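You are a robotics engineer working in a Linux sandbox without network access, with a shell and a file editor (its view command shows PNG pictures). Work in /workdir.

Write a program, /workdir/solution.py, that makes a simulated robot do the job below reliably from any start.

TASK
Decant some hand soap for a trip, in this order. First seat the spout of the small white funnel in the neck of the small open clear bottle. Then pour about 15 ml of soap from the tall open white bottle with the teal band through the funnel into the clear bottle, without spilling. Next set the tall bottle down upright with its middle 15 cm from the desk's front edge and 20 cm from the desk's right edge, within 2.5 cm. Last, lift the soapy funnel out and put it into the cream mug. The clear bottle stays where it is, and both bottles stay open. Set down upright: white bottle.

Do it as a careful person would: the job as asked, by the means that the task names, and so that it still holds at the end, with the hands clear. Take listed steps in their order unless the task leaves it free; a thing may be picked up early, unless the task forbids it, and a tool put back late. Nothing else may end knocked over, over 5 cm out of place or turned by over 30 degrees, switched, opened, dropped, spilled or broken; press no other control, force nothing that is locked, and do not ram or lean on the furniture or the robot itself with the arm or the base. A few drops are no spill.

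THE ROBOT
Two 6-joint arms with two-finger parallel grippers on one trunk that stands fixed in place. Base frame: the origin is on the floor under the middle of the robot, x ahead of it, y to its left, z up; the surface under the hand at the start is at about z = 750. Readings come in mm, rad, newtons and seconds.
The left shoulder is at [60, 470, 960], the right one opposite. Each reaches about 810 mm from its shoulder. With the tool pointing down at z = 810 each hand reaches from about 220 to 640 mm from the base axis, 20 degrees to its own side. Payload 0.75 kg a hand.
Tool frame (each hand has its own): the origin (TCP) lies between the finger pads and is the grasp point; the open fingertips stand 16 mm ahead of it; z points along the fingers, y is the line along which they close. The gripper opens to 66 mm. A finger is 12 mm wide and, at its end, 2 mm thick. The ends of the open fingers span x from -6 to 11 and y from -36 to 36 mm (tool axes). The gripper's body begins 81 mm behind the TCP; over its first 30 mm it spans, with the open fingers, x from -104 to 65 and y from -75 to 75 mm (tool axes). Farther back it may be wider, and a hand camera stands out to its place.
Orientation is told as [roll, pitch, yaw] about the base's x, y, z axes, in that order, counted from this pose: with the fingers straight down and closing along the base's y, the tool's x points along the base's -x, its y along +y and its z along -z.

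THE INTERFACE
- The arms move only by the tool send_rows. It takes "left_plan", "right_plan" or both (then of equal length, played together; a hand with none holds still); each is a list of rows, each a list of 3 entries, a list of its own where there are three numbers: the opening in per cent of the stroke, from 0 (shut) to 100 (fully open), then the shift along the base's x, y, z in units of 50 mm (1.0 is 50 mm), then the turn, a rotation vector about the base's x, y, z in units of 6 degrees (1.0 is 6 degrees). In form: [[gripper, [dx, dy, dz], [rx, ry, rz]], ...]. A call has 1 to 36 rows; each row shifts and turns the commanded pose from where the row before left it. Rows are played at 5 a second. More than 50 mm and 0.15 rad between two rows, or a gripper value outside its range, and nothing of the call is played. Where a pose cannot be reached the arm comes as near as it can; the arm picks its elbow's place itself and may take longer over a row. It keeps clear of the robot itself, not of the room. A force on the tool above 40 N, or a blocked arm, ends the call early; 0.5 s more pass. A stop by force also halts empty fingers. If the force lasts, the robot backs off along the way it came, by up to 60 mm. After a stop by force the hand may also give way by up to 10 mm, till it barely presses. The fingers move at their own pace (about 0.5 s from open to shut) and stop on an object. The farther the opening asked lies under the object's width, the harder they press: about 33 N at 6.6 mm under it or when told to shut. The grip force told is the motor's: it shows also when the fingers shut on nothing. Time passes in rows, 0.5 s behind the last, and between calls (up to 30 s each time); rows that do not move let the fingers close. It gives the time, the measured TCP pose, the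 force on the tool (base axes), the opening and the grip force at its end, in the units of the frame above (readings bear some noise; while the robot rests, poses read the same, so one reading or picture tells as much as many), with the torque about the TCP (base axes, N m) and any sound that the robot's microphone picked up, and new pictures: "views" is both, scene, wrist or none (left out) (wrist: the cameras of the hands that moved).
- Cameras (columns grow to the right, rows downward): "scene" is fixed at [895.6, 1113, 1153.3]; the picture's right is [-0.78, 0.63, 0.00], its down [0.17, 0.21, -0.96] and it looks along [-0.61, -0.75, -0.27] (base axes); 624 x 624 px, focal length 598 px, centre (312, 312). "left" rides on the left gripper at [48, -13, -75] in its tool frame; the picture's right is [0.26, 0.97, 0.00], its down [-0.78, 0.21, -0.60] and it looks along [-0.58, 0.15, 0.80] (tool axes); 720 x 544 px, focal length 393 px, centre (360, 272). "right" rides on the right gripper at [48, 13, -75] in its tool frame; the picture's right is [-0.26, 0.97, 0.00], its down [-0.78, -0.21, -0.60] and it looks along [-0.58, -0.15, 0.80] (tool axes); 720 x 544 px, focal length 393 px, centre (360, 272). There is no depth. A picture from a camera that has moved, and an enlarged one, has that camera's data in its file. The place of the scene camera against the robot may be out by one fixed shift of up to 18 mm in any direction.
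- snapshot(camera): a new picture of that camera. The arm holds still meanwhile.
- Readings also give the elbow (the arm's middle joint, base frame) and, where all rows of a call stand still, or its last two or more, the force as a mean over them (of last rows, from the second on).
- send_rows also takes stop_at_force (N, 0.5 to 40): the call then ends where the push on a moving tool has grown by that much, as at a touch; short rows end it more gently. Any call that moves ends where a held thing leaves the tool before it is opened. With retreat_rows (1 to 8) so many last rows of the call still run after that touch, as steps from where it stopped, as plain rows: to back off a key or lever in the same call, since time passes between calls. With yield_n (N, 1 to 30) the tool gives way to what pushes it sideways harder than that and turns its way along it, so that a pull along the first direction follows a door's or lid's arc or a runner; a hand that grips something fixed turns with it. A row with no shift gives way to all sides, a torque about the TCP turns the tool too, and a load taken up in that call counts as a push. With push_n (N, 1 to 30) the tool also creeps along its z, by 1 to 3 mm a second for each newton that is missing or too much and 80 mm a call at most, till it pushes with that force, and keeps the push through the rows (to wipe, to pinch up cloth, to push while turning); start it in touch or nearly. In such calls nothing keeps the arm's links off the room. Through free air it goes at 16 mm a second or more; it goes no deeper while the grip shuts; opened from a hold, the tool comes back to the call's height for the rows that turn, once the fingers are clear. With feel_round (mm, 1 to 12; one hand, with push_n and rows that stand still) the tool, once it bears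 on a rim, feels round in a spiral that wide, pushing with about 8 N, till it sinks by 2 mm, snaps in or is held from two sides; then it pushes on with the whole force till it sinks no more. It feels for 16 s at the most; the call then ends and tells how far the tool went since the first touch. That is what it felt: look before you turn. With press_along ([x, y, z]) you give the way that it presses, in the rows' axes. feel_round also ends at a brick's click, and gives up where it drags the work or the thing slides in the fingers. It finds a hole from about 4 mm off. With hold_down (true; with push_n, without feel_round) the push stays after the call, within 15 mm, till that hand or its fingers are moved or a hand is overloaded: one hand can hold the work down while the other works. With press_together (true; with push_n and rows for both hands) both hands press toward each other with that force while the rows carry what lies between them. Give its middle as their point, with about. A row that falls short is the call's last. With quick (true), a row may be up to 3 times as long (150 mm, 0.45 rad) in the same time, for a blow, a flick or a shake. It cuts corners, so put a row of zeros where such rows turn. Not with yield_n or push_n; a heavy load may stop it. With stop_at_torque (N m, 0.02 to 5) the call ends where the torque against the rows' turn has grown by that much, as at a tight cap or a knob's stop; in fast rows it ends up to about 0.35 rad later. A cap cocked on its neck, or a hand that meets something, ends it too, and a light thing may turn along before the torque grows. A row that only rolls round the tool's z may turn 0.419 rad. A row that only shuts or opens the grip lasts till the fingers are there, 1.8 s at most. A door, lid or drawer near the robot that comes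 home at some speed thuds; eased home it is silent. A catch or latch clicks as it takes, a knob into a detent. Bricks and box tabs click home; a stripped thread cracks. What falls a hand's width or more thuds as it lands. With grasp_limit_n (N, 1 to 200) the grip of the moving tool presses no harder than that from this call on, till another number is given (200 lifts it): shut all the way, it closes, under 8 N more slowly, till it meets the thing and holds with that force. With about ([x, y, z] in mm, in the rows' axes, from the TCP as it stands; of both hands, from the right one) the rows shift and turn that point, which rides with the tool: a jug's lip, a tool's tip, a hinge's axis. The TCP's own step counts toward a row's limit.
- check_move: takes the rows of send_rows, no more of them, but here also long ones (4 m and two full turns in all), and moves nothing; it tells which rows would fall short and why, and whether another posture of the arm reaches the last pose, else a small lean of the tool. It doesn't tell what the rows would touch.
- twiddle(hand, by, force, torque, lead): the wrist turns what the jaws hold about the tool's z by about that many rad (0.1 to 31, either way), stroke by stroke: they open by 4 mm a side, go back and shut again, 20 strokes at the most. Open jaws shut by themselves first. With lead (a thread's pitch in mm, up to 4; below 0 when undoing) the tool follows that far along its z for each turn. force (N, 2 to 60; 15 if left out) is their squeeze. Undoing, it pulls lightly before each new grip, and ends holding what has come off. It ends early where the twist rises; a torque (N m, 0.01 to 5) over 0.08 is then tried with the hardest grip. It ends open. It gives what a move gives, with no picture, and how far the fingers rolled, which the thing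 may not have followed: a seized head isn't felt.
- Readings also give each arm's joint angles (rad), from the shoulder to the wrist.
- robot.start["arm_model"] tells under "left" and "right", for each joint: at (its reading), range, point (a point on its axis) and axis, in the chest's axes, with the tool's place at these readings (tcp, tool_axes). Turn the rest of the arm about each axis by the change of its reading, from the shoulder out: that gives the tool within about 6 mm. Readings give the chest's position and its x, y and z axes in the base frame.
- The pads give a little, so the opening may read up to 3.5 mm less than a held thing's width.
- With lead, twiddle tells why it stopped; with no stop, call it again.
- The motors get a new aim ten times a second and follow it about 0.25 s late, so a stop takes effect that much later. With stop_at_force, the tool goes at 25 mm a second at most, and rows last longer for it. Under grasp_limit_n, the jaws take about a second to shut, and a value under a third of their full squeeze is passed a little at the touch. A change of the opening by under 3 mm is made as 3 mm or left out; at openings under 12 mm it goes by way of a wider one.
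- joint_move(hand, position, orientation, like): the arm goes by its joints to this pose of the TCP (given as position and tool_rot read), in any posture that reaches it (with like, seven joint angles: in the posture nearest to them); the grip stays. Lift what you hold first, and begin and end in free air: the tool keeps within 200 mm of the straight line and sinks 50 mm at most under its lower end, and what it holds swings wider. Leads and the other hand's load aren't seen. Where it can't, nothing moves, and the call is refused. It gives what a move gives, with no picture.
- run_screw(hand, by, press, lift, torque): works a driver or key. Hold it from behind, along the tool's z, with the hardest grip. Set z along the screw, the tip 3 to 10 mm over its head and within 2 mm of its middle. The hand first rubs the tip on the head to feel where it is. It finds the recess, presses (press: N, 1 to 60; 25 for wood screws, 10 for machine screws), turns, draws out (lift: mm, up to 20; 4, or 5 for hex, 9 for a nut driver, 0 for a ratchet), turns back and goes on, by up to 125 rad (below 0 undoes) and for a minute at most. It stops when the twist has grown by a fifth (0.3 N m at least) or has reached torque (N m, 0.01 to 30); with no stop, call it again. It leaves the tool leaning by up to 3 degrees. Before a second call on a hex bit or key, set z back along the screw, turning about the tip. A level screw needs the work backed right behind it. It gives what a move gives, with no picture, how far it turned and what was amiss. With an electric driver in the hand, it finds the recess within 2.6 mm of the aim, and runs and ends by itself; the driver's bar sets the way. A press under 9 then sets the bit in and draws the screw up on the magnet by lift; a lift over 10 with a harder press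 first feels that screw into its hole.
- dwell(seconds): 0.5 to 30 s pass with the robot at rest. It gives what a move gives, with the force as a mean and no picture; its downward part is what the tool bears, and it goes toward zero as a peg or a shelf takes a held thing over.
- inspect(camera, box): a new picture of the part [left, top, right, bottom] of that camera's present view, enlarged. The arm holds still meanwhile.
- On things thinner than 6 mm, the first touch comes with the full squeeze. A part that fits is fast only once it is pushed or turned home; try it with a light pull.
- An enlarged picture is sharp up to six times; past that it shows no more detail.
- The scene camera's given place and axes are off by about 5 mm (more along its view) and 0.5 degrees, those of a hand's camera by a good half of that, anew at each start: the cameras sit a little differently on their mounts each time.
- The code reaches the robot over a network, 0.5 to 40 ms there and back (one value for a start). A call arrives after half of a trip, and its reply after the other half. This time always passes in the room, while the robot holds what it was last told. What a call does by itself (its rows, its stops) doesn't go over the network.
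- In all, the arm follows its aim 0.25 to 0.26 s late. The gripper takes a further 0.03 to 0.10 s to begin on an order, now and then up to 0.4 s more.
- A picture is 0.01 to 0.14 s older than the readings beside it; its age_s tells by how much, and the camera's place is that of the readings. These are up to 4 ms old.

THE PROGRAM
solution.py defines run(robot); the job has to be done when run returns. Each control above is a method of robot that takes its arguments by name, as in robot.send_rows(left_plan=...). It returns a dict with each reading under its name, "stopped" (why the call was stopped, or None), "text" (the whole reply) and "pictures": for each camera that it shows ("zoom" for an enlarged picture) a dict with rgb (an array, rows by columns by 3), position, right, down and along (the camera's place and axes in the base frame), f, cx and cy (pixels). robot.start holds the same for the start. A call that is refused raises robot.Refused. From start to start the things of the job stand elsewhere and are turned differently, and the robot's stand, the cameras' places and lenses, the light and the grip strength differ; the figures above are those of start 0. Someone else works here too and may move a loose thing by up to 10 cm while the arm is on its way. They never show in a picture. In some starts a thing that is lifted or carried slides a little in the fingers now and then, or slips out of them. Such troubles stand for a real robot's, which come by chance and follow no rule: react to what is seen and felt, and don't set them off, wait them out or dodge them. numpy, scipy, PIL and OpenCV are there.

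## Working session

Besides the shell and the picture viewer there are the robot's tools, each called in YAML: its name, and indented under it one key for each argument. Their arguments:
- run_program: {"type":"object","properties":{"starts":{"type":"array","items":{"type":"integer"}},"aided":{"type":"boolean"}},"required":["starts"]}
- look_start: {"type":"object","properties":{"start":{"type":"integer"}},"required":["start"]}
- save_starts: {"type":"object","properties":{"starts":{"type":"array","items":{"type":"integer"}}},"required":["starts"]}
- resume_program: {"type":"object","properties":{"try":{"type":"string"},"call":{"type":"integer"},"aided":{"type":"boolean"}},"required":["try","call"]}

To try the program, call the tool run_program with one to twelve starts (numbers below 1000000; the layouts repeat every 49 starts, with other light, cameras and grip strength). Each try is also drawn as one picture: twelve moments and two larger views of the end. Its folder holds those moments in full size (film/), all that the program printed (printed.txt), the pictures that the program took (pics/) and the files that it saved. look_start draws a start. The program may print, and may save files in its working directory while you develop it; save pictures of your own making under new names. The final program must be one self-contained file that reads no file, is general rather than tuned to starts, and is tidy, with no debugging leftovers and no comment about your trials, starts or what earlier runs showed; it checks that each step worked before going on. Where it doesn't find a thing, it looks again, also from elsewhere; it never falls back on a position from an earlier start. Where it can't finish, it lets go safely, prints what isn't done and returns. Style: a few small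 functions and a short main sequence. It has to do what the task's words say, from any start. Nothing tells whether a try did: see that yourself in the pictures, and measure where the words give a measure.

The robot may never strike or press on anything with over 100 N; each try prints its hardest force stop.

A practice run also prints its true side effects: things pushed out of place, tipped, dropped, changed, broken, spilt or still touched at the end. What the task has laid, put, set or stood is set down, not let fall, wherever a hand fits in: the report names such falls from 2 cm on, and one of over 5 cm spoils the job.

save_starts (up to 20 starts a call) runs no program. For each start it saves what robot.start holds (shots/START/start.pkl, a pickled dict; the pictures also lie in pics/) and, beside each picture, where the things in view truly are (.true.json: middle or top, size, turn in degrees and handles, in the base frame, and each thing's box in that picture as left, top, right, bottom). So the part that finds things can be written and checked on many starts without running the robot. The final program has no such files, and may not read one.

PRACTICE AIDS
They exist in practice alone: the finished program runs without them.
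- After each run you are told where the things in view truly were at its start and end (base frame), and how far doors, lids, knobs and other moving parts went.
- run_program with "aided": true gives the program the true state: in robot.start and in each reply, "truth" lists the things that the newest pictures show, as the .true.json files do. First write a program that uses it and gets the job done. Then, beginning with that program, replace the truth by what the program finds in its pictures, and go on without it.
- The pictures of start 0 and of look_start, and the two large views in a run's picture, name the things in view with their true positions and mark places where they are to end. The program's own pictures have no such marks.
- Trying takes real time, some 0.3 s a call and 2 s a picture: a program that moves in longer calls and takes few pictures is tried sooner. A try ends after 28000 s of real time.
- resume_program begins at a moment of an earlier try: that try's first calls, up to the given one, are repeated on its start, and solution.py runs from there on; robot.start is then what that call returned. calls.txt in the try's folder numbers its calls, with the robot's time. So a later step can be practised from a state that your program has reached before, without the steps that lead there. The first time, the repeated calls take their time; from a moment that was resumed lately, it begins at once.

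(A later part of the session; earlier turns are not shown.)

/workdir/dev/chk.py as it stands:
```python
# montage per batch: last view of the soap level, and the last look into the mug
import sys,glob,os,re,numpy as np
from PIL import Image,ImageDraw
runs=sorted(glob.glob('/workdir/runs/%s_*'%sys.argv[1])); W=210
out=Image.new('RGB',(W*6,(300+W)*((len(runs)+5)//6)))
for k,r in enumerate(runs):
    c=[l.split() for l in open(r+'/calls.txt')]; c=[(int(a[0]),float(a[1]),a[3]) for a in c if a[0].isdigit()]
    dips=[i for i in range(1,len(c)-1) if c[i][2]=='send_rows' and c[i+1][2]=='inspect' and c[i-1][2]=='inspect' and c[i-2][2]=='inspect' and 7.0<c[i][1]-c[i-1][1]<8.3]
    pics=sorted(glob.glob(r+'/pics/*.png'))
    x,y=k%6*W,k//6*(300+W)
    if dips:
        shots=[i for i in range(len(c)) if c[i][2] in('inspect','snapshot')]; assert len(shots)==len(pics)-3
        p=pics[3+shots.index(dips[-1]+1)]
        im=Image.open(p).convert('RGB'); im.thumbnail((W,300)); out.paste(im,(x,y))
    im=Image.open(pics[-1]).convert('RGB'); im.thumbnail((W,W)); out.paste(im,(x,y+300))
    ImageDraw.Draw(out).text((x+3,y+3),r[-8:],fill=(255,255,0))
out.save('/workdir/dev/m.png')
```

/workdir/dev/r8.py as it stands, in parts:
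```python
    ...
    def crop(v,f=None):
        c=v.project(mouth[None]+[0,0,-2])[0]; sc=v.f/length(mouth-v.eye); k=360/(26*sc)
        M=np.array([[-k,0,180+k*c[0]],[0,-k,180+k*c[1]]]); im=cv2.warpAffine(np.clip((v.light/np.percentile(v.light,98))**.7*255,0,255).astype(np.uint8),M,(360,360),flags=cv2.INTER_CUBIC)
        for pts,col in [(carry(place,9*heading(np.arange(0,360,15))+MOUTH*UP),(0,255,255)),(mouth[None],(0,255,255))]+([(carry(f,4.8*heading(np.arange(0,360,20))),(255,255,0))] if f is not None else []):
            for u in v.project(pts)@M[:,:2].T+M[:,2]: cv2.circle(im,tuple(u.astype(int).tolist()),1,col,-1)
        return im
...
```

View /workdir/dev/m.png

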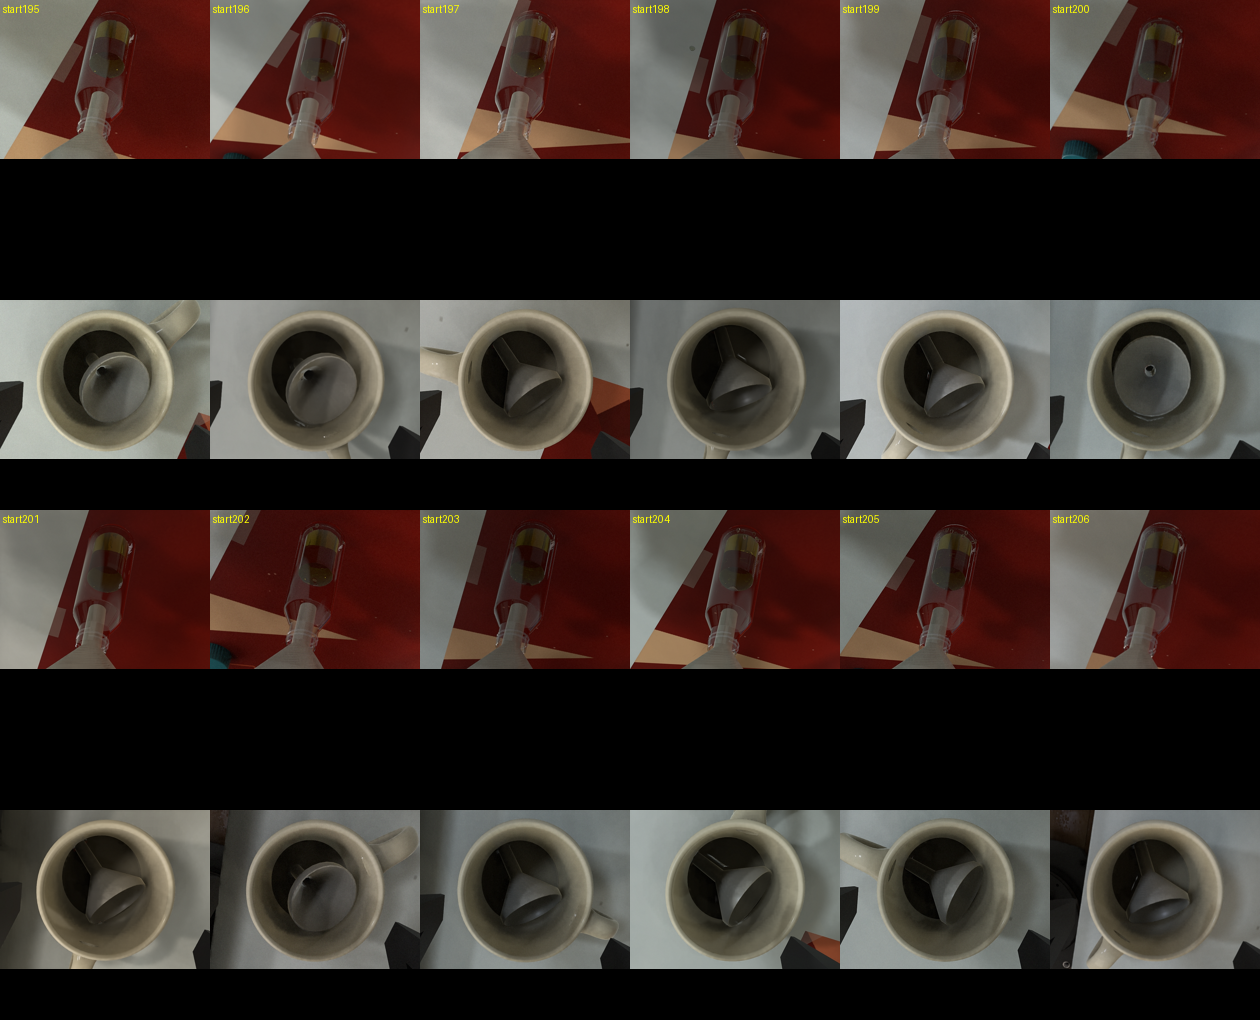

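run_program:
  starts: [207,208,209,210,211,212,213,214,215,216,217,218]

```text
start 207: the program ran to its end; ended at 501 s after 325 calls; force stops 0; side effects: none; picture: runs/070_start207/film.png
truly, at the start (base frame, mm): small funnel middle [433.0, 242.0, 779.0], turned -119.0 degrees; travel spray bottle middle [497.0, 42.0, 789.0], turned -130.0 degrees; soap refill bottle middle [399.0, -89.0, 840.0], turned -124.0 degrees; desk front top [320.0, 280.0, 750.0], turned -90.0 degrees; mug middle [272.0, 142.0, 797.0], turned -66.0 degrees; refill cap middle [500.0, -230.0, 759.0], turned -90.0 degrees; clear sprayer hood middle [620.0, 1.0, 836.0], turned -90.0 degrees; sprayer button middle [620.0, 1.0, 837.0], slid to -0.0 (shut 0.0, open 4.0)
truly, at the end (base frame, mm): small funnel middle [261.0, 162.0, 776.0], turned -66.0 degrees; travel spray bottle middle [497.0, 42.0, 789.0], turned -130.0 degrees; soap refill bottle middle [342.0, -153.0, 840.0], turned -109.0 degrees; desk front top [320.0, 280.0, 750.0], turned -90.0 degrees; mug middle [272.0, 141.0, 797.0], turned -67.0 degrees; refill cap middle [500.0, -230.0, 759.0], turned -90.0 degrees
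truly, parts that move: sprayer button slides from 0 (shut) to 4 (open) mm: -0 at the start, -0 to -0 on the way, -0 at the end; right desk drawer slides from 0 (shut) to 350 (open) mm: 0 at the start, 0 to 0 on the way, 0 at the end; hand soap pump slides from 0 (shut) to 13 (open) mm: -0 at the start, -0 to -0 on the way, -0 at the end; left desk drawer slides from 0 (shut) to 350 (open) mm: 0 at the start, 0 to 0 on the way, 0 at the end; laptop lid turns from 0 (shut) to 135 (open) degrees: -0 at the start, -0 to -0 on the way, -0 at the end
done, 15 ml poured

start 208: the program ran to its end; ended at 535 s after 389 calls; force stops 0; side effects: none; picture: runs/070_start208/film.png
truly, at the start (base frame, mm): small funnel middle [441.0, 48.0, 779.0], turned -56.0 degrees; travel spray bottle middle [522.0, -127.0, 789.0], turned 31.0 degrees; soap refill bottle middle [433.0, -214.0, 840.0], turned -59.0 degrees; desk front top [320.0, 180.0, 750.0], turned -90.0 degrees; mug middle [262.0, 233.0, 797.0], turned -52.0 degrees; refill cap middle [500.0, -330.0, 759.0], turned -90.0 degrees; clear sprayer hood middle [620.0, -99.0, 836.0], turned -90.0 degrees; sprayer button middle [620.0, -99.0, 837.0], slid to -0.0 (shut 0.0, open 4.0); sprayer top middle [620.0, -99.0, 790.0], turned -90.0 degrees; hand soap pump middle [726.0, -286.0, 937.0], slid to -0.0 (shut 0.0, open 13.0); hand soap bottle collar middle [734.0, -293.0, 836.0], turned -132.0 degrees; pointed cap middle [727.0, -165.0, 841.0], turned -90.0 degrees; round cap middle [733.0, -199.0, 829.0], turned -82.0 degrees; crumpled tissue middle [622.0, 219.0, 757.0], its own corners [[555.0, 232.0, 760.0], [608.0, 155.0, 758.0], [688.0, 199.0, 756.0], [653.0, 286.0, 755.0]], 74%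 lying open; hand soap bottle middle [734.0, -293.0, 828.0], turned -132.0 degrees; saline bottle middle [727.0, -165.0, 787.0], turned -90.0 degrees
truly, at the end (base frame, mm): small funnel middle [248.0, 253.0, 775.0], turned -160.0 degrees; travel spray bottle middle [522.0, -128.0, 789.0], turned 31.0 degrees; soap refill bottle middle [342.0, -251.0, 840.0], turned -80.0 degrees; desk front top [320.0, 180.0, 750.0], turned -90.0 degrees; mug middle [261.0, 234.0, 797.0], turned -51.0 degrees; refill cap middle [500.0, -330.0, 759.0], turned -90.0 degrees
truly, parts that move: sprayer button slides from 0 (shut) to 4 (open) mm: -0 at the start, -0 to -0 on the way, -0 at the end; hand soap pump slides from 0 (shut) to 13 (open) mm: -0 at the start, -0 to -0 on the way, -0 at the end; right desk drawer slides from 0 (shut) to 350 (open) mm: 0 at the start, 0 to 0 on the way, 0 at the end; left desk drawer slides from 0 (shut) to 350 (open) mm: 0 at the start, 0 to 0 on the way, 0 at the end
done, 15 ml poured

start 209: the program ran to its end; ended at 534 s after 380 calls; force stops 0; side effects: none; picture: runs/070_start209/film.png
truly, at the start (base frame, mm): small funnel middle [323.0, 43.0, 779.0], turned -169.0 degrees; travel spray bottle middle [496.0, 4.0, 789.0], turned -175.0 degrees; soap refill bottle middle [393.0, -140.0, 840.0], turned -17.0 degrees; desk front top [320.0, 230.0, 750.0], turned -90.0 degrees; mug middle [280.0, 217.0, 797.0], turned -38.0 degrees; refill cap middle [500.0, -280.0, 759.0], turned -90.0 degrees; clear sprayer hood middle [620.0, -49.0, 836.0], turned -90.0 degrees; sprayer button middle [620.0, -49.0, 837.0], slid to -0.0 (shut 0.0, open 4.0); sprayer top middle [620.0, -49.0, 790.0],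 turned -90.0 degrees
truly, at the end (base frame, mm): small funnel middle [261.0, 231.0, 774.0], turned -102.0 degrees; travel spray bottle middle [496.0, 4.0, 789.0], turned -176.0 degrees; soap refill bottle middle [343.0, -200.0, 840.0], turned -12.0 degrees; desk front top [320.0, 230.0, 750.0], turned -90.0 degrees; mug middle [280.0, 217.0, 797.0], turned -38.0 degrees; refill cap middle [500.0, -280.0, 759.0], turned -90.0 degrees
truly, parts that move: sprayer button slides from 0 (shut) to 4 (open) mm: -0 at the start, -0 to -0 on the way, -0 at the end; right desk drawer slides from 0 (shut) to 350 (open) mm: 0 at the start, 0 to 0 on the way, 0 at the end; hand soap pump slides from 0 (shut) to 13 (open) mm: -0 at the start, -0 to -0 on the way, -0 at the end
done, 14 ml poured

start 210: the program ran to its end; ended at 511 s after 302 calls; force stops 0; side effects: none; picture: runs/070_start210/film.png
truly, at the start (base frame, mm): small funnel middle [280.0, 96.0, 779.0], turned -7.0 degrees; travel spray bottle middle [435.0, -9.0, 789.0], turned -90.0 degrees; soap refill bottle middle [338.0, -133.0, 840.0], turned 143.0 degrees; desk front top [270.0, 230.0, 750.0], turned -90.0 degrees; mug middle [385.0, 261.0, 797.0], turned 32.0 degrees; refill cap middle [450.0, -280.0, 759.0], turned -90.0 degrees; clear sprayer hood middle [570.0, -49.0, 836.0], turned -90.0 degrees; sprayer button middle [570.0, -49.0, 837.0], slid to -0.0 (shut 0.0, open 4.0); sprayer top middle [570.0, -50.0, 790.0], turned -90.0 degrees; hand soap pump middle [676.0, -236.0, 937.0], slid to -0.0 (shut 0.0, open 13.0); crumpled tissue middle [572.0, 269.0, 757.0], its own corners [[505.0, 282.0, 760.0], [558.0, 205.0, 758.0], [638.0, 249.0, 756.0], [603.0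, 336.0, 755.0]], 74% lying open; hand soap bottle collar middle [684.0, -243.0, 836.0], turned -132.0 degrees; pointed cap middle [676.0, -115.0, 841.0], turned -90.0 degrees; round cap middle [683.0, -150.0, 829.0], turned -82.0 degrees; hand soap bottle middle [684.0, -243.0, 828.0], turned -132.0 degrees; saline bottle middle [676.0, -115.0, 787.0], turned -90.0 degrees
truly, at the end (base frame, mm): small funnel middle [363.0, 254.0, 776.0], turned 50.0 degrees; travel spray bottle middle [435.0, -8.0, 789.0], turned -88.0 degrees; soap refill bottle middle [293.0, -202.0, 840.0], turned 144.0 degrees; desk front top [270.0, 230.0, 750.0], turned -90.0 degrees; mug middle [383.0, 260.0, 797.0], turned 32.0 degrees; refill cap middle [450.0, -280.0, 759.0], turned -90.0 degrees
truly, parts that move: sprayer button slides from 0 (shut) to 4 (open) mm: -0 at the start, -0 to -0 on the way, -0 at the end; hand soap pump slides from 0 (shut) to 13 (open) mm: -0 at the start, -0 to -0 on the way, -0 at the end; left desk drawer slides from 0 (shut) to 350 (open) mm: 0 at the start, 0 to 0 on the way, 0 at the end; laptop lid turns from 0 (shut) to 135 (open) degrees: -0 at the start, -0 to -0 on the way, -0 at the end
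seat_funnel: the funnel is not where it was
done, 14 ml poured

start 211: the program ran to its end; ended at 640 s after 396 calls; force stops 0; side effects: none; picture: runs/070_start211/film.png
truly, at the start (base frame, mm): small funnel middle [284.0, 8.0, 779.0], turned -128.0 degrees; travel spray bottle middle [437.0, -80.0, 789.0], turned 44.0 degrees; soap refill bottle middle [371.0, -204.0, 840.0], turned -107.0 degrees; desk front top [270.0, 180.0, 750.0], turned -90.0 degrees; mug middle [332.0, 143.0, 797.0], turned -167.0 degrees; hand soap pump middle [676.0, -286.0, 937.0], slid to -0.0 (shut 0.0, open 13.0); refill cap middle [450.0, -330.0, 759.0], turned -90.0 degrees; hand soap bottle collar middle [684.0, -293.0, 836.0], turned -132.0 degrees; clear sprayer hood middle [570.0, -99.0, 836.0], turned -90.0 degrees; sprayer button middle [570.0, -99.0, 837.0], slid to -0.0 (shut 0.0, open 4.0); sprayer top middle [570.0, -99.0, 790.0], turned -90.0 degrees; hand soap bottle middle [684.0, -293.0, 828.0], turned -132.0 degrees; round cap middle [683.0, -199.0, 829.0], turned -82.0 degrees; pointed cap middle [677.0, -165.0, 841.0], turned -90.0 degrees; cooling lotion bottle middle [683.0, -199.0, 788.0], turned -82.0 degrees; saline bottle middle [677.0, -165.0, 787.0], turned -90.0 degrees
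truly, at the end (base frame, mm): small funnel middle [347.0, 149.0, 786.0], turned 111.0 degrees; travel spray bottle middle [438.0, -80.0, 789.0], turned 45.0 degrees; soap refill bottle middle [288.0, -253.0, 840.0], turned -114.0 degrees; desk front top [270.0, 180.0, 750.0], turned -90.0 degrees; mug middle [331.0, 143.0, 797.0], turned -167.0 degrees; refill cap middle [450.0, -330.0, 759.0], turned -90.0 degrees
truly, parts that move: hand soap pump slides from 0 (shut) to 13 (open) mm: -0 at the start, -0 to -0 on the way, -0 at the end; sprayer button slides from 0 (shut) to 4 (open) mm: -0 at the start, -0 to -0 on the way, -0 at the end
seat_funnel: the funnel is not where it was
pour: the tall bottle is not where it was
done, 14 ml poured

start 212: the program ran to its end; ended at 414 s after 263 calls; force stops 0; side effects: none; picture: runs/070_start212/film.png
truly, at the start (base frame, mm): small funnel middle [438.0, 191.0, 779.0], turned -81.0 degrees; travel spray bottle middle [527.0, -73.0, 789.0], turned -109.0 degrees; soap refill bottle middle [422.0, -183.0, 840.0], turned -30.0 degrees; desk front top [320.0, 180.0, 750.0], turned -90.0 degrees; mug middle [244.0, 100.0, 797.0], turned 154.0 degrees; refill cap middle [500.0, -330.0, 759.0], turned -90.0 degrees; clear sprayer hood middle [620.0, -99.0, 836.0], turned -90.0 degrees; sprayer button middle [620.0, -99.0, 837.0], slid to -0.0 (shut 0.0, open 4.0); sprayer top middle [620.0, -100.0, 790.0], turned -90.0 degrees; hand soap pump middle [726.0, -286.0, 937.0], slid to -0.0 (shut 0.0, open 13.0); hand soap bottle collar middle [734.0, -293.0, 836.0], turned -132.0 degrees; pointed cap middle [726.0, -165.0, 841.0], turned -90.0 degrees; round cap middle [733.0,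 -200.0, 829.0], turned -82.0 degrees; crumpled tissue middle [622.0, 219.0, 757.0], its own corners [[555.0, 232.0, 760.0], [608.0, 155.0, 758.0], [688.0, 199.0, 756.0], [653.0, 286.0, 755.0]], 74% lying open; hand soap bottle middle [734.0, -293.0, 828.0], turned -132.0 degrees; saline bottle middle [726.0, -165.0, 787.0], turned -90.0 degrees
truly, at the end (base frame, mm): small funnel middle [257.0, 90.0, 786.0], turned -40.0 degrees; travel spray bottle middle [527.0, -73.0, 789.0], turned -109.0 degrees; soap refill bottle middle [341.0, -252.0, 840.0], turned -38.0 degrees; desk front top [320.0, 180.0, 750.0], turned -90.0 degrees; mug middle [245.0, 99.0, 797.0], turned 153.0 degrees; refill cap middle [500.0, -330.0, 759.0], turned -90.0 degrees
truly, parts that move: sprayer button slides from 0 (shut) to 4 (open) mm: -0 at the start, -0 to -0 on the way, -0 at the end; hand soap pump slides from 0 (shut) to 13 (open) mm: -0 at the start, -0 to -0 on the way, -0 at the end; right desk drawer slides from 0 (shut) to 350 (open) mm: 0 at the start, 0 to 0 on the way, 0 at the end; laptop lid turns from 0 (shut) to 135 (open) degrees: -0 at the start, -0 to -0 on the way, -0 at the end
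done, 16 ml poured

start 213: the program ran to its end; ended at 842 s after 520 calls; force stops 0; side effects: none; picture: runs/070_start213/film.png
truly, at the start (base frame, mm): small funnel middle [438.0, 73.0, 779.0], turned 93.0 degrees; travel spray bottle middle [504.0, -105.0, 789.0], turned -136.0 degrees; soap refill bottle middle [400.0, -200.0, 840.0], turned -90.0 degrees; desk front top [320.0, 180.0, 750.0], turned -90.0 degrees; mug middle [317.0, 287.0, 797.0], turned -77.0 degrees; refill cap middle [500.0, -330.0, 759.0], turned -90.0 degrees; clear sprayer hood middle [620.0, -99.0, 836.0], turned -90.0 degrees; sprayer button middle [620.0, -99.0, 837.0], slid to -0.0 (shut 0.0, open 4.0); sprayer top middle [620.0, -99.0, 790.0], turned -90.0 degrees; hand soap pump middle [726.0, -286.0, 937.0], slid to -0.0 (shut 0.0, open 13.0); crumpled tissue middle [622.0, 219.0, 757.0], its own corners [[555.0, 232.0, 760.0], [608.0, 155.0, 758.0], [688.0, 199.0, 756.0], [653.0, 286.0, 755.0]], 74% lying open; hand soap bottle collar middle [734.0, -293.0, 836.0], turned -132.0 degrees; pointed cap middle [727.0, -165.0, 841.0], turned -90.0 degrees; round cap middle [733.0, -199.0, 829.0], turned -82.0 degrees
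truly, at the end (base frame, mm): small funnel middle [309.0, 307.0, 785.0], turned -56.0 degrees; travel spray bottle middle [504.0, -107.0, 789.0], turned -136.0 degrees; soap refill bottle middle [341.0, -253.0, 840.0], turned -95.0 degrees; desk front top [320.0, 180.0, 750.0], turned -90.0 degrees; mug middle [316.0, 288.0, 797.0], turned -73.0 degrees; refill cap middle [500.0, -330.0, 759.0], turned -90.0 degrees
truly, parts that move: sprayer button slides from 0 (shut) to 4 (open) mm: -0 at the start, -0 to -0 on the way, -0 at the end; hand soap pump slides from 0 (shut) to 13 (open) mm: -0 at the start, -0 to -0 on the way, -0 at the end; right desk drawer slides from 0 (shut) to 350 (open) mm: 0 at the start, 0 to 0 on the way, 0 at the end
seat_funnel: the funnel is not where it was
seat_funnel: the left arm does not reach
seat_funnel: the left arm does not reach
done, 15 ml poured

start 214: the program ran to its end; ended at 588 s after 453 calls; force stops 0; side effects: none; picture: runs/070_start214/film.png
truly, at the start (base frame, mm): small funnel middle [435.0, -8.0, 779.0], turned 147.0 degrees; travel spray bottle middle [547.0, -72.0, 789.0], turned -88.0 degrees; soap refill bottle middle [480.0, -220.0, 840.0], turned -127.0 degrees; desk front top [370.0, 180.0, 750.0], turned -90.0 degrees; mug middle [291.0, 180.0, 797.0], turned -174.0 degrees; clear sprayer hood middle [670.0, -99.0, 836.0], turned -90.0 degrees; sprayer button middle [670.0, -99.0, 837.0], slid to -0.0 (shut 0.0, open 4.0); sprayer top middle [670.0, -100.0, 790.0], turned -90.0 degrees; refill cap middle [550.0, -330.0, 759.0], turned -90.0 degrees
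truly, at the end (base frame, mm): small funnel middle [312.0, 187.0, 776.0], turned 144.0 degrees; travel spray bottle middle [549.0, -72.0, 789.0], turned -87.0 degrees; soap refill bottle middle [389.0, -250.0, 840.0], turned -134.0 degrees; desk front top [370.0, 180.0, 750.0], turned -90.0 degrees; mug middle [290.0, 180.0, 797.0], turned -173.0 degrees; refill cap middle [550.0, -330.0, 759.0], turned -90.0 degrees
truly, parts that move: sprayer button slides from 0 (shut) to 4 (open) mm: -0 at the start, -0 to -0 on the way, -0 at the end; right desk drawer slides from 0 (shut) to 350 (open) mm: 0 at the start, 0 to 0 on the way, 0 at the end; hand soap pump slides from 0 (shut) to 13 (open) mm: -0 at the start, -0 to -0 on the way, -0 at the end
done, 15 ml poured

start 215: the program ran to its end; ended at 410 s after 267 calls; force stops 0; side effects: none; picture: runs/070_start215/film.png
truly, at the start (base frame, mm): small funnel middle [380.0, 158.0, 779.0], turned 79.0 degrees; travel spray bottle middle [490.0, -70.0, 789.0], turned 85.0 degrees; soap refill bottle middle [398.0, -142.0, 840.0], turned 174.0 degrees; desk front top [320.0, 230.0, 750.0], turned -90.0 degrees; mug middle [259.0, 121.0, 797.0], turned -23.0 degrees; refill cap middle [500.0, -280.0, 759.0], turned -90.0 degrees; clear sprayer hood middle [620.0, -49.0, 836.0], turned -90.0 degrees; sprayer button middle [620.0, -49.0, 837.0], slid to -0.0 (shut 0.0, open 4.0); sprayer top middle [620.0, -50.0, 790.0], turned -90.0 degrees; crumpled tissue middle [622.0, 269.0, 757.0], its own corners [[555.0, 282.0, 760.0], [608.0, 205.0, 758.0], [688.0, 249.0, 756.0], [653.0, 336.0, 755.0]], 74% lying open; hand soap pump middle [726.0, -236.0, 937.0], slid to -0.0 (shut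 0.0, open 13.0)
truly, at the end (base frame, mm): small funnel middle [245.0, 133.0, 786.0], turned 121.0 degrees; travel spray bottle middle [490.0, -70.0, 789.0], turned 85.0 degrees; soap refill bottle middle [340.0, -203.0, 840.0], turned 165.0 degrees; desk front top [320.0, 230.0, 750.0], turned -90.0 degrees; mug middle [259.0, 121.0, 797.0], turned -24.0 degrees; refill cap middle [500.0, -280.0, 759.0], turned -90.0 degrees
truly, parts that move: sprayer button slides from 0 (shut) to 4 (open) mm: -0 at the start, -0 to -0 on the way, -0 at the end; hand soap pump slides from 0 (shut) to 13 (open) mm: -0 at the start, -0 to -0 on the way, -0 at the end; right desk drawer slides from 0 (shut) to 350 (open) mm: 0 at the start, 0 to 0 on the way, 0 at the end
done, 15 ml poured

start 216: the program ran to its end; ended at 610 s after 423 calls; force stops 0; side effects: none; picture: runs/070_start216/film.png
truly, at the start (base frame, mm): small funnel middle [262.0, 74.0, 779.0], turned -82.0 degrees; travel spray bottle middle [447.0, -9.0, 789.0], turned -26.0 degrees; soap refill bottle middle [366.0, -166.0, 840.0], turned 113.0 degrees; desk front top [270.0, 230.0, 750.0], turned -90.0 degrees; mug middle [314.0, 238.0, 797.0], turned 78.0 degrees; clear sprayer hood middle [570.0, -49.0, 836.0], turned -90.0 degrees; sprayer button middle [570.0, -49.0, 837.0], slid to -0.0 (shut 0.0, open 4.0); sprayer top middle [570.0, -49.0, 790.0], turned -90.0 degrees; crumpled tissue middle [572.0, 269.0, 757.0], its own corners [[505.0, 282.0, 760.0], [558.0, 205.0, 758.0], [638.0, 249.0, 756.0], [603.0, 336.0, 755.0]], 74% lying open; refill cap middle [450.0, -280.0, 759.0], turned -90.0 degrees
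truly, at the end (base frame, mm): small funnel middle [305.0, 224.0, 776.0], turned 44.0 degrees; travel spray bottle middle [446.0, -8.0, 789.0], turned -29.0 degrees; soap refill bottle middle [290.0, -199.0, 840.0], turned 117.0 degrees; desk front top [270.0, 230.0, 750.0], turned -90.0 degrees; mug middle [313.0, 237.0, 797.0], turned 78.0 degrees; refill cap middle [450.0, -280.0, 759.0], turned -90.0 degrees
truly, parts that move: sprayer button slides from 0 (shut) to 4 (open) mm: -0 at the start, -0 to -0 on the way, -0 at the end; hand soap pump slides from 0 (shut) to 13 (open) mm: -0 at the start, -0 to -0 on the way, -0 at the end
done, 15 ml poured

start 217: the program ran to its end; ended at 550 s after 398 calls; force stops 0; side effects: none; picture: runs/070_start217/film.png
truly, at the start (base frame, mm): small funnel middle [476.0, 54.0, 779.0], turned 172.0 degrees; travel spray bottle middle [578.0, -137.0, 789.0], turned -58.0 degrees; soap refill bottle middle [474.0, -216.0, 840.0], turned -88.0 degrees; desk front top [370.0, 180.0, 750.0], turned -90.0 degrees; mug middle [277.0, 203.0, 797.0], turned -90.0 degrees; clear sprayer hood middle [670.0, -99.0, 836.0], turned -90.0 degrees; sprayer button middle [670.0, -99.0, 837.0], slid to -0.0 (shut 0.0, open 4.0); sprayer top middle [670.0, -100.0, 790.0], turned -90.0 degrees; crumpled tissue middle [672.0, 219.0, 757.0], its own corners [[605.0, 232.0, 760.0], [658.0, 155.0, 758.0], [738.0, 199.0, 756.0], [703.0, 286.0, 755.0]], 74% lying open
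truly, at the end (base frame, mm): small funnel middle [277.0, 227.0, 776.0], turned 161.0 degrees; travel spray bottle middle [579.0, -137.0, 789.0], turned -57.0 degrees; soap refill bottle middle [394.0, -254.0, 840.0], turned -95.0 degrees; desk front top [370.0, 180.0, 750.0], turned -90.0 degrees; mug middle [275.0, 204.0, 797.0], turned -90.0 degrees; refill cap middle [550.0, -330.0, 759.0], turned -90.0 degrees
truly, parts that move: sprayer button slides from 0 (shut) to 4 (open) mm: -0 at the start, -0 to -0 on the way, -0 at the end; left desk drawer slides from 0 (shut) to 350 (open) mm: 0 at the start, 0 to 0 on the way, 0 at the end; right desk drawer slides from 0 (shut) to 350 (open) mm: 0 at the start, 0 to 0 on the way, 0 at the end; hand soap pump slides from 0 (shut) to 13 (open) mm: -0 at the start, -0 to -0 on the way, -0 at the end
done, 15 ml poured

start 218: the program ran to its end; ended at 535 s after 313 calls; force stops 0; side effects: none; picture: runs/070_start218/film.png
truly, at the start (base frame, mm): small funnel middle [338.0, -36.0, 779.0], turned 68.0 degrees; travel spray bottle middle [497.0, -90.0, 789.0], turned 20.0 degrees; soap refill bottle middle [431.0, -206.0, 840.0], turned 122.0 degrees; desk front top [320.0, 180.0, 750.0], turned -90.0 degrees; mug middle [274.0, 118.0, 797.0], turned -50.0 degrees; clear sprayer hood middle [620.0, -99.0, 836.0], turned -90.0 degrees; sprayer button middle [620.0, -99.0, 837.0], slid to -0.0 (shut 0.0, open 4.0); refill cap middle [500.0, -330.0, 759.0], turned -90.0 degrees; sprayer top middle [620.0, -100.0, 790.0], turned -90.0 degrees
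truly, at the end (base frame, mm): small funnel middle [267.0, 135.0, 775.0], turned 150.0 degrees; travel spray bottle middle [495.0, -91.0, 789.0], turned 20.0 degrees; soap refill bottle middle [345.0, -250.0, 840.0], turned 119.0 degrees; desk front top [320.0, 180.0, 750.0], turned -90.0 degrees; mug middle [275.0, 118.0, 797.0], turned -50.0 degrees; refill cap middle [500.0, -330.0, 759.0], turned -90.0 degrees
truly, parts that move: sprayer button slides from 0 (shut) to 4 (open) mm: -0 at the start, -0 to -0 on the way, -0 at the end; hand soap pump slides from 0 (shut) to 13 (open) mm: -0 at the start, -0 to -0 on the way, -0 at the end; right desk drawer slides from 0 (shut) to 350 (open) mm: 0 at the start, 0 to 0 on the way, 0 at the end
seat_funnel: the funnel is not where it was
done, 14 ml poured
```

```bash
cd /workdir; python3 dev/chk.py 070; python3 - <<'EOF'
from PIL import Image
im=Image.open('/workdir/dev/m.png'); out=Image.new('RGB',(1260,640))
for k,y in enumerate((0,300,510,810)): out.paste(im.crop((0,y,1260,y+160)),(0,160*k))
out.save('/workdir/dev/m.png')
EOF
```

```text
(no output)
```

View /workdir/dev/m.png

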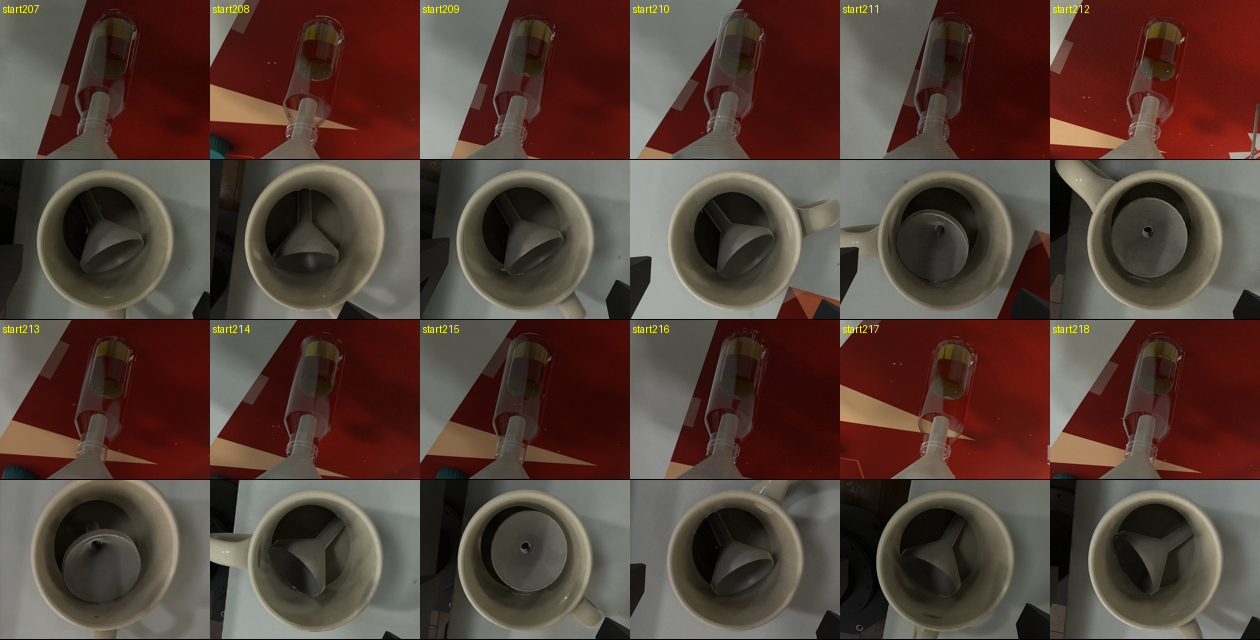

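View /workdir/runs/070_start213/film.png

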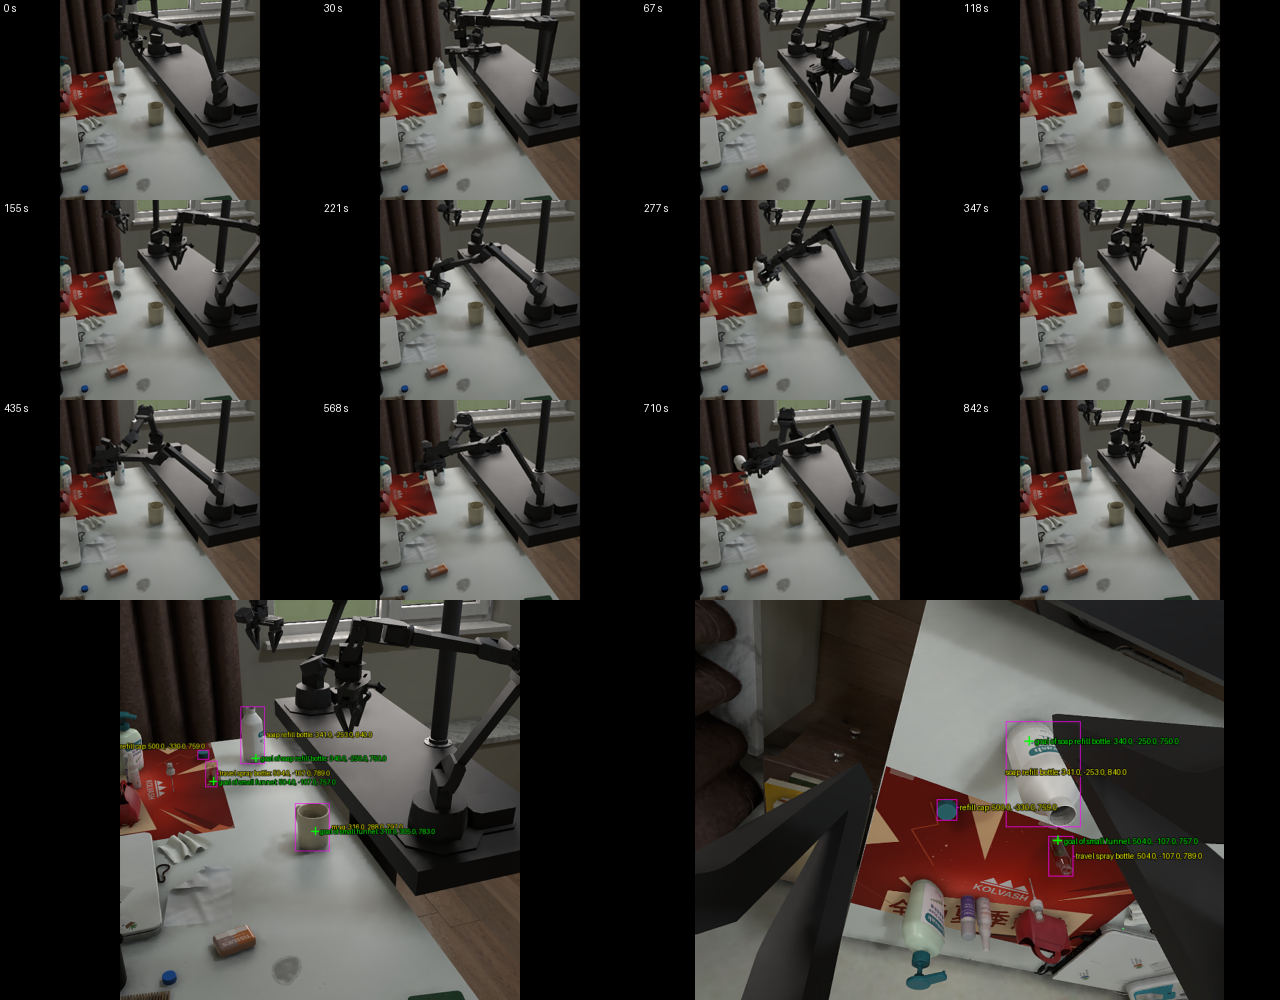

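```bash
cd /workdir; cmp solution.py runs/070_start218/solution.py && cmp solution.py runs/069_start195/solution.py && echo same; grep -nE "open\(|note\(|pickle|truth|import |print\(" solution.py; echo; grep -nE "#|\"\"\"" solution.py | grep -iE "start [0-9]|trial|tried|run [0-9]|debug|todo|earlier run|found that|showed"; sed -n 1,40p solution.py; python3 -m pyflakes solution.py
```

```text
same
5:import itertools
6:from collections import namedtuple
7:from contextlib import suppress
9:import cv2
10:import numpy as np
11:from scipy.ndimage import (gaussian_filter, gaussian_filter1d, map_coordinates, maximum_filter1d, minimum_filter1d,
13:from scipy.optimize import least_squares, lsq_linear
14:from scipy.spatial.transform import Rotation
1222:            print(troubles[-1])
1240:    print('not done: ' + ', '.join(step.__name__ for step in steps) if steps else f'done, {room.poured:.0f} ml poured')

"""Decant hand soap: seat the funnel, pour 15 ml, set the tall bottle down, put the funnel into the mug.

Lengths are in mm, poses are 4 x 4 matrices in the base frame. All places come from the hand cameras.
"""
import itertools
from collections import namedtuple
from contextlib import suppress

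import cv2
import numpy as np
from scipy.ndimage import (gaussian_filter, gaussian_filter1d, map_coordinates, maximum_filter1d, minimum_filter1d,
                           uniform_filter1d)
from scipy.optimize import least_squares, lsq_linear
from scipy.spatial.transform import Rotation

DESK = 750.0
STAND_FRONT, STAND_TOP = 177.0, 832.0  # the plate that the arms stand on
X, Y, UP = np.eye(3)
DOWN = np.diag([-1.0, 1.0, -1.0])


class Trouble(Exception):
    """A step did not work."""


# ---------------------------------------------------------------- geometry

def length(v):
    return np.linalg.norm(v, axis=-1)


def unit(v):
    return v / length(v)[..., None]


def spin(axis, angle=1.0):
    """Rotation matrices about an axis, for one angle or an array of them."""
    vectors = np.asarray(angle, float)[..., None] * axis
    return Rotation.from_rotvec(vectors.reshape(-1, 3)).as_matrix().reshape(vectors.shape + (3,))
python3.13: No module named pyflakes
```

```bash
cd /workdir; a=$(grep -n "def see" solution.py | cut -d: -f1); b=$(grep -n "handling$" solution.py | cut -d: -f1); sed -n "$((a+17)),${b}p" solution.py; a=$(grep -n "^def stow_funnel" solution.py | cut -d: -f1); sed -n "$((a+18)),\$p" solution.py
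```

```text
def resting_places(room, shape):
    """Batches of poses in which a thing may be: standing or seated first, then lying or upside down."""
    x, y = combinations(range(180, 660, 4), range(-380, 540, 4))
    standing = pose(np.c_[x, y, np.full_like(x, DESK)])
    may_sit = shape is FUNNEL and CLEAR in room.places
    yield np.concatenate([standing, raised(standing, SEATED)]) if may_sit else standing
    if shape is FUNNEL:
        x, y, yaw = combinations(range(180, 660, 6), range(-380, 540, 6), range(0, 360, 15))
        spots = np.c_[x, y, np.full_like(x, DESK)]
        lying = pose(spots + 24 * UP, spin(UP, np.radians(yaw)) @ spin(Y, LYING)) @ pose(-54 * UP)
        yield np.concatenate([lying, pose(spots[yaw == 0] + 58 * UP, DOWN)])


def confirm(room, shape, place):
    """Whether a thing is at a place, by an enlarged look from above."""
    arm = min((arm for arm in room.arms if not arm.holds), key=lambda arm: length(arm.shoulder - place[:3, 3]))
    room.places[shape], middle, found = place, UP * shape.profile[-1][1] / 2, False
    with suppress(Trouble):
        room.viewpoint(arm, carry(place, middle), 330, 55)
        seen = room.see(arm, shape, 6, 0.01 if tilt_of(place) < 1 else 0.1, least=0.36)
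        found = length(carry(seen, middle) - carry(place, middle)) < 18
    room.park(arm)
    if not found:
        del room.places[shape]
    return found


def find(room, views, shape):
    """Search views for a thing and keep its place; look again at doubtful ones."""
    funnel = room.places.get(FUNNEL)
    if shape is CLEAR and funnel is not None and funnel[2, 3] > DESK + 30 and tilt_of(funnel) < 14:
        room.places[CLEAR] = pose(np.r_[funnel[:2, 3], DESK])  # a funnel in the air sits in the clear bottle
        return True
    found = []
    for places in resting_places(room, shape):
        found = sorted([*found, *search(views, shape, places, count=3)], key=lambda pair: -pair[1])
        if found[0][1] > 0.28:
            room.places[shape] = found[0][0]
            return True
    if shape is FUNNEL and room.poured and look_into_mug(room):
        return False
    return any(confirm(room, shape, place) for place, score in found[:4] if score > 0.08)


def find_corner(room, views, shift):
    """Find the desk's front right corner. The robot's stand may hide the front edge, so that is taken beside it."""
    room.park(room.left, shift, BESIDE_STAND)
    front, sharp = desk_edge([room.look(room.left)], 0, np.arange(60, 340, 2.0), np.arange(660, 860, 2.0))
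    room.park(room.left)
    right, sharp_too = desk_edge(views, 1, np.arange(-600, -200, 2.0), front + np.arange(60, 240, 2.0))
    if min(sharp, sharp_too) > 0.3:
        room.corner = np.array([front, right, DESK])


def overlook(room, shift):
    """Views of the desk from all posts of the free hands."""
    for arm in room.arms[::-1]:
        room.park(arm)
    for arm, post in itertools.product([arm for arm in room.arms if not arm.holds], SURVEY):
        room.park(arm, shift, post)
        yield room.look(arm)


def survey(room):
    """Look over the desk, from further places till all things are found. The first time, calibrate the arms."""
    views, missing = [], [shape for shape in (TALL, MUG, FUNNEL, CLEAR) if not room.holder(shape)]
    for shift in (0, 40, -35):
        views += overlook(room, shift)
        if not room.left.offset.any():
            calibrate(room.arms, views)
        if room.corner is None:
            find_corner(room, views, shift)
        while missing and find(room, views, missing[0]):
            shape = missing.pop(0)
            for view in views if shape in (TALL, MUG) else ():
                view.hide(skin(shape, room.places[shape]))
            if shape is MUG:
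                room.places[MUG] = turn_to_handle(views, room.places[MUG])
        if room.corner is not None and (room.stowed or not missing):
            return
    raise Trouble('cannot find the ' + (missing[0].name if missing else "desk's corner"))


def look_into_mug(room):
    """Whether the funnel is in the mug: the floor of an empty mug shows no sharp marks."""
    room.park(room.right)
    room.viewpoint(room.left, carry(room.places[MUG], 60 * UP), 200, 82, lambda yaw: abs(yaw + 90) / 30)
    mug = room.see(room.left, MUG, 5)
    view = room.look(room.left, skin(MUG, mug))
    floor = np.multiply.outer(np.sqrt(np.linspace(0, 1, 60)), 24 * heading(np.arange(0, 360, 2))) + 8 * UP
    light = np.log(view.light.mean(-1) + 5)
    marks = sample(np.abs(gaussian_filter(light, 2) - gaussian_filter(light, 6)), view.project(carry(mug, floor)))
    room.stowed = np.percentile(marks, 99) > 0.12
    return room.stowed

# ---------------------------------------------------------------- handling
        raise Trouble('the funnel is not in the mug')


# ---------------------------------------------------------------- the job

def get_clear(room, stuck):
    """Stand a held tall bottle back, and a held funnel too if the job is stuck. Lift the hands off the things."""
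    for arm in room.arms:
        if arm.holds is TALL or (arm.holds and stuck):
            stand(room, arm, room.origins[arm.holds])
        if not arm.holds:
            arm.set_opening(OPEN)
        if arm.pose[2, 3] < DESK + 220:
            with suppress(Trouble):
                arm.move(raised(arm.pose, 50), 10)


def persist(room, step):
    """Do a step; after trouble, start it again from a new look. Tell whether it got done."""
    troubles = []
    while len(troubles) < 8:
        try:
            if troubles or not room.places:
                get_clear(room, len(troubles) > 1 and troubles[-1] == troubles[-2])
                survey(room)
            step(room)
            return True
        except (Trouble, ValueError, room.robot.Refused) as trouble:
            troubles.append(f'{step.__name__}: {trouble}')
            print(troubles[-1])
    return False


def withdraw(room):
    """Put down what the hands still hold and take them away."""
    for arm in room.arms:
        with suppress(Trouble, ValueError, room.robot.Refused):
            if arm.holds:
                stand(room, arm, room.origins[arm.holds])
            room.park(arm)


def run(robot):
    room, steps = Room(robot), [seat_funnel, pour, set_down, stow_funnel]
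    while steps and persist(room, steps[0]):
        steps.pop(0)
    withdraw(room)
    print('not done: ' + ', '.join(step.__name__ for step in steps) if steps else f'done, {room.poured:.0f} ml poured')
```

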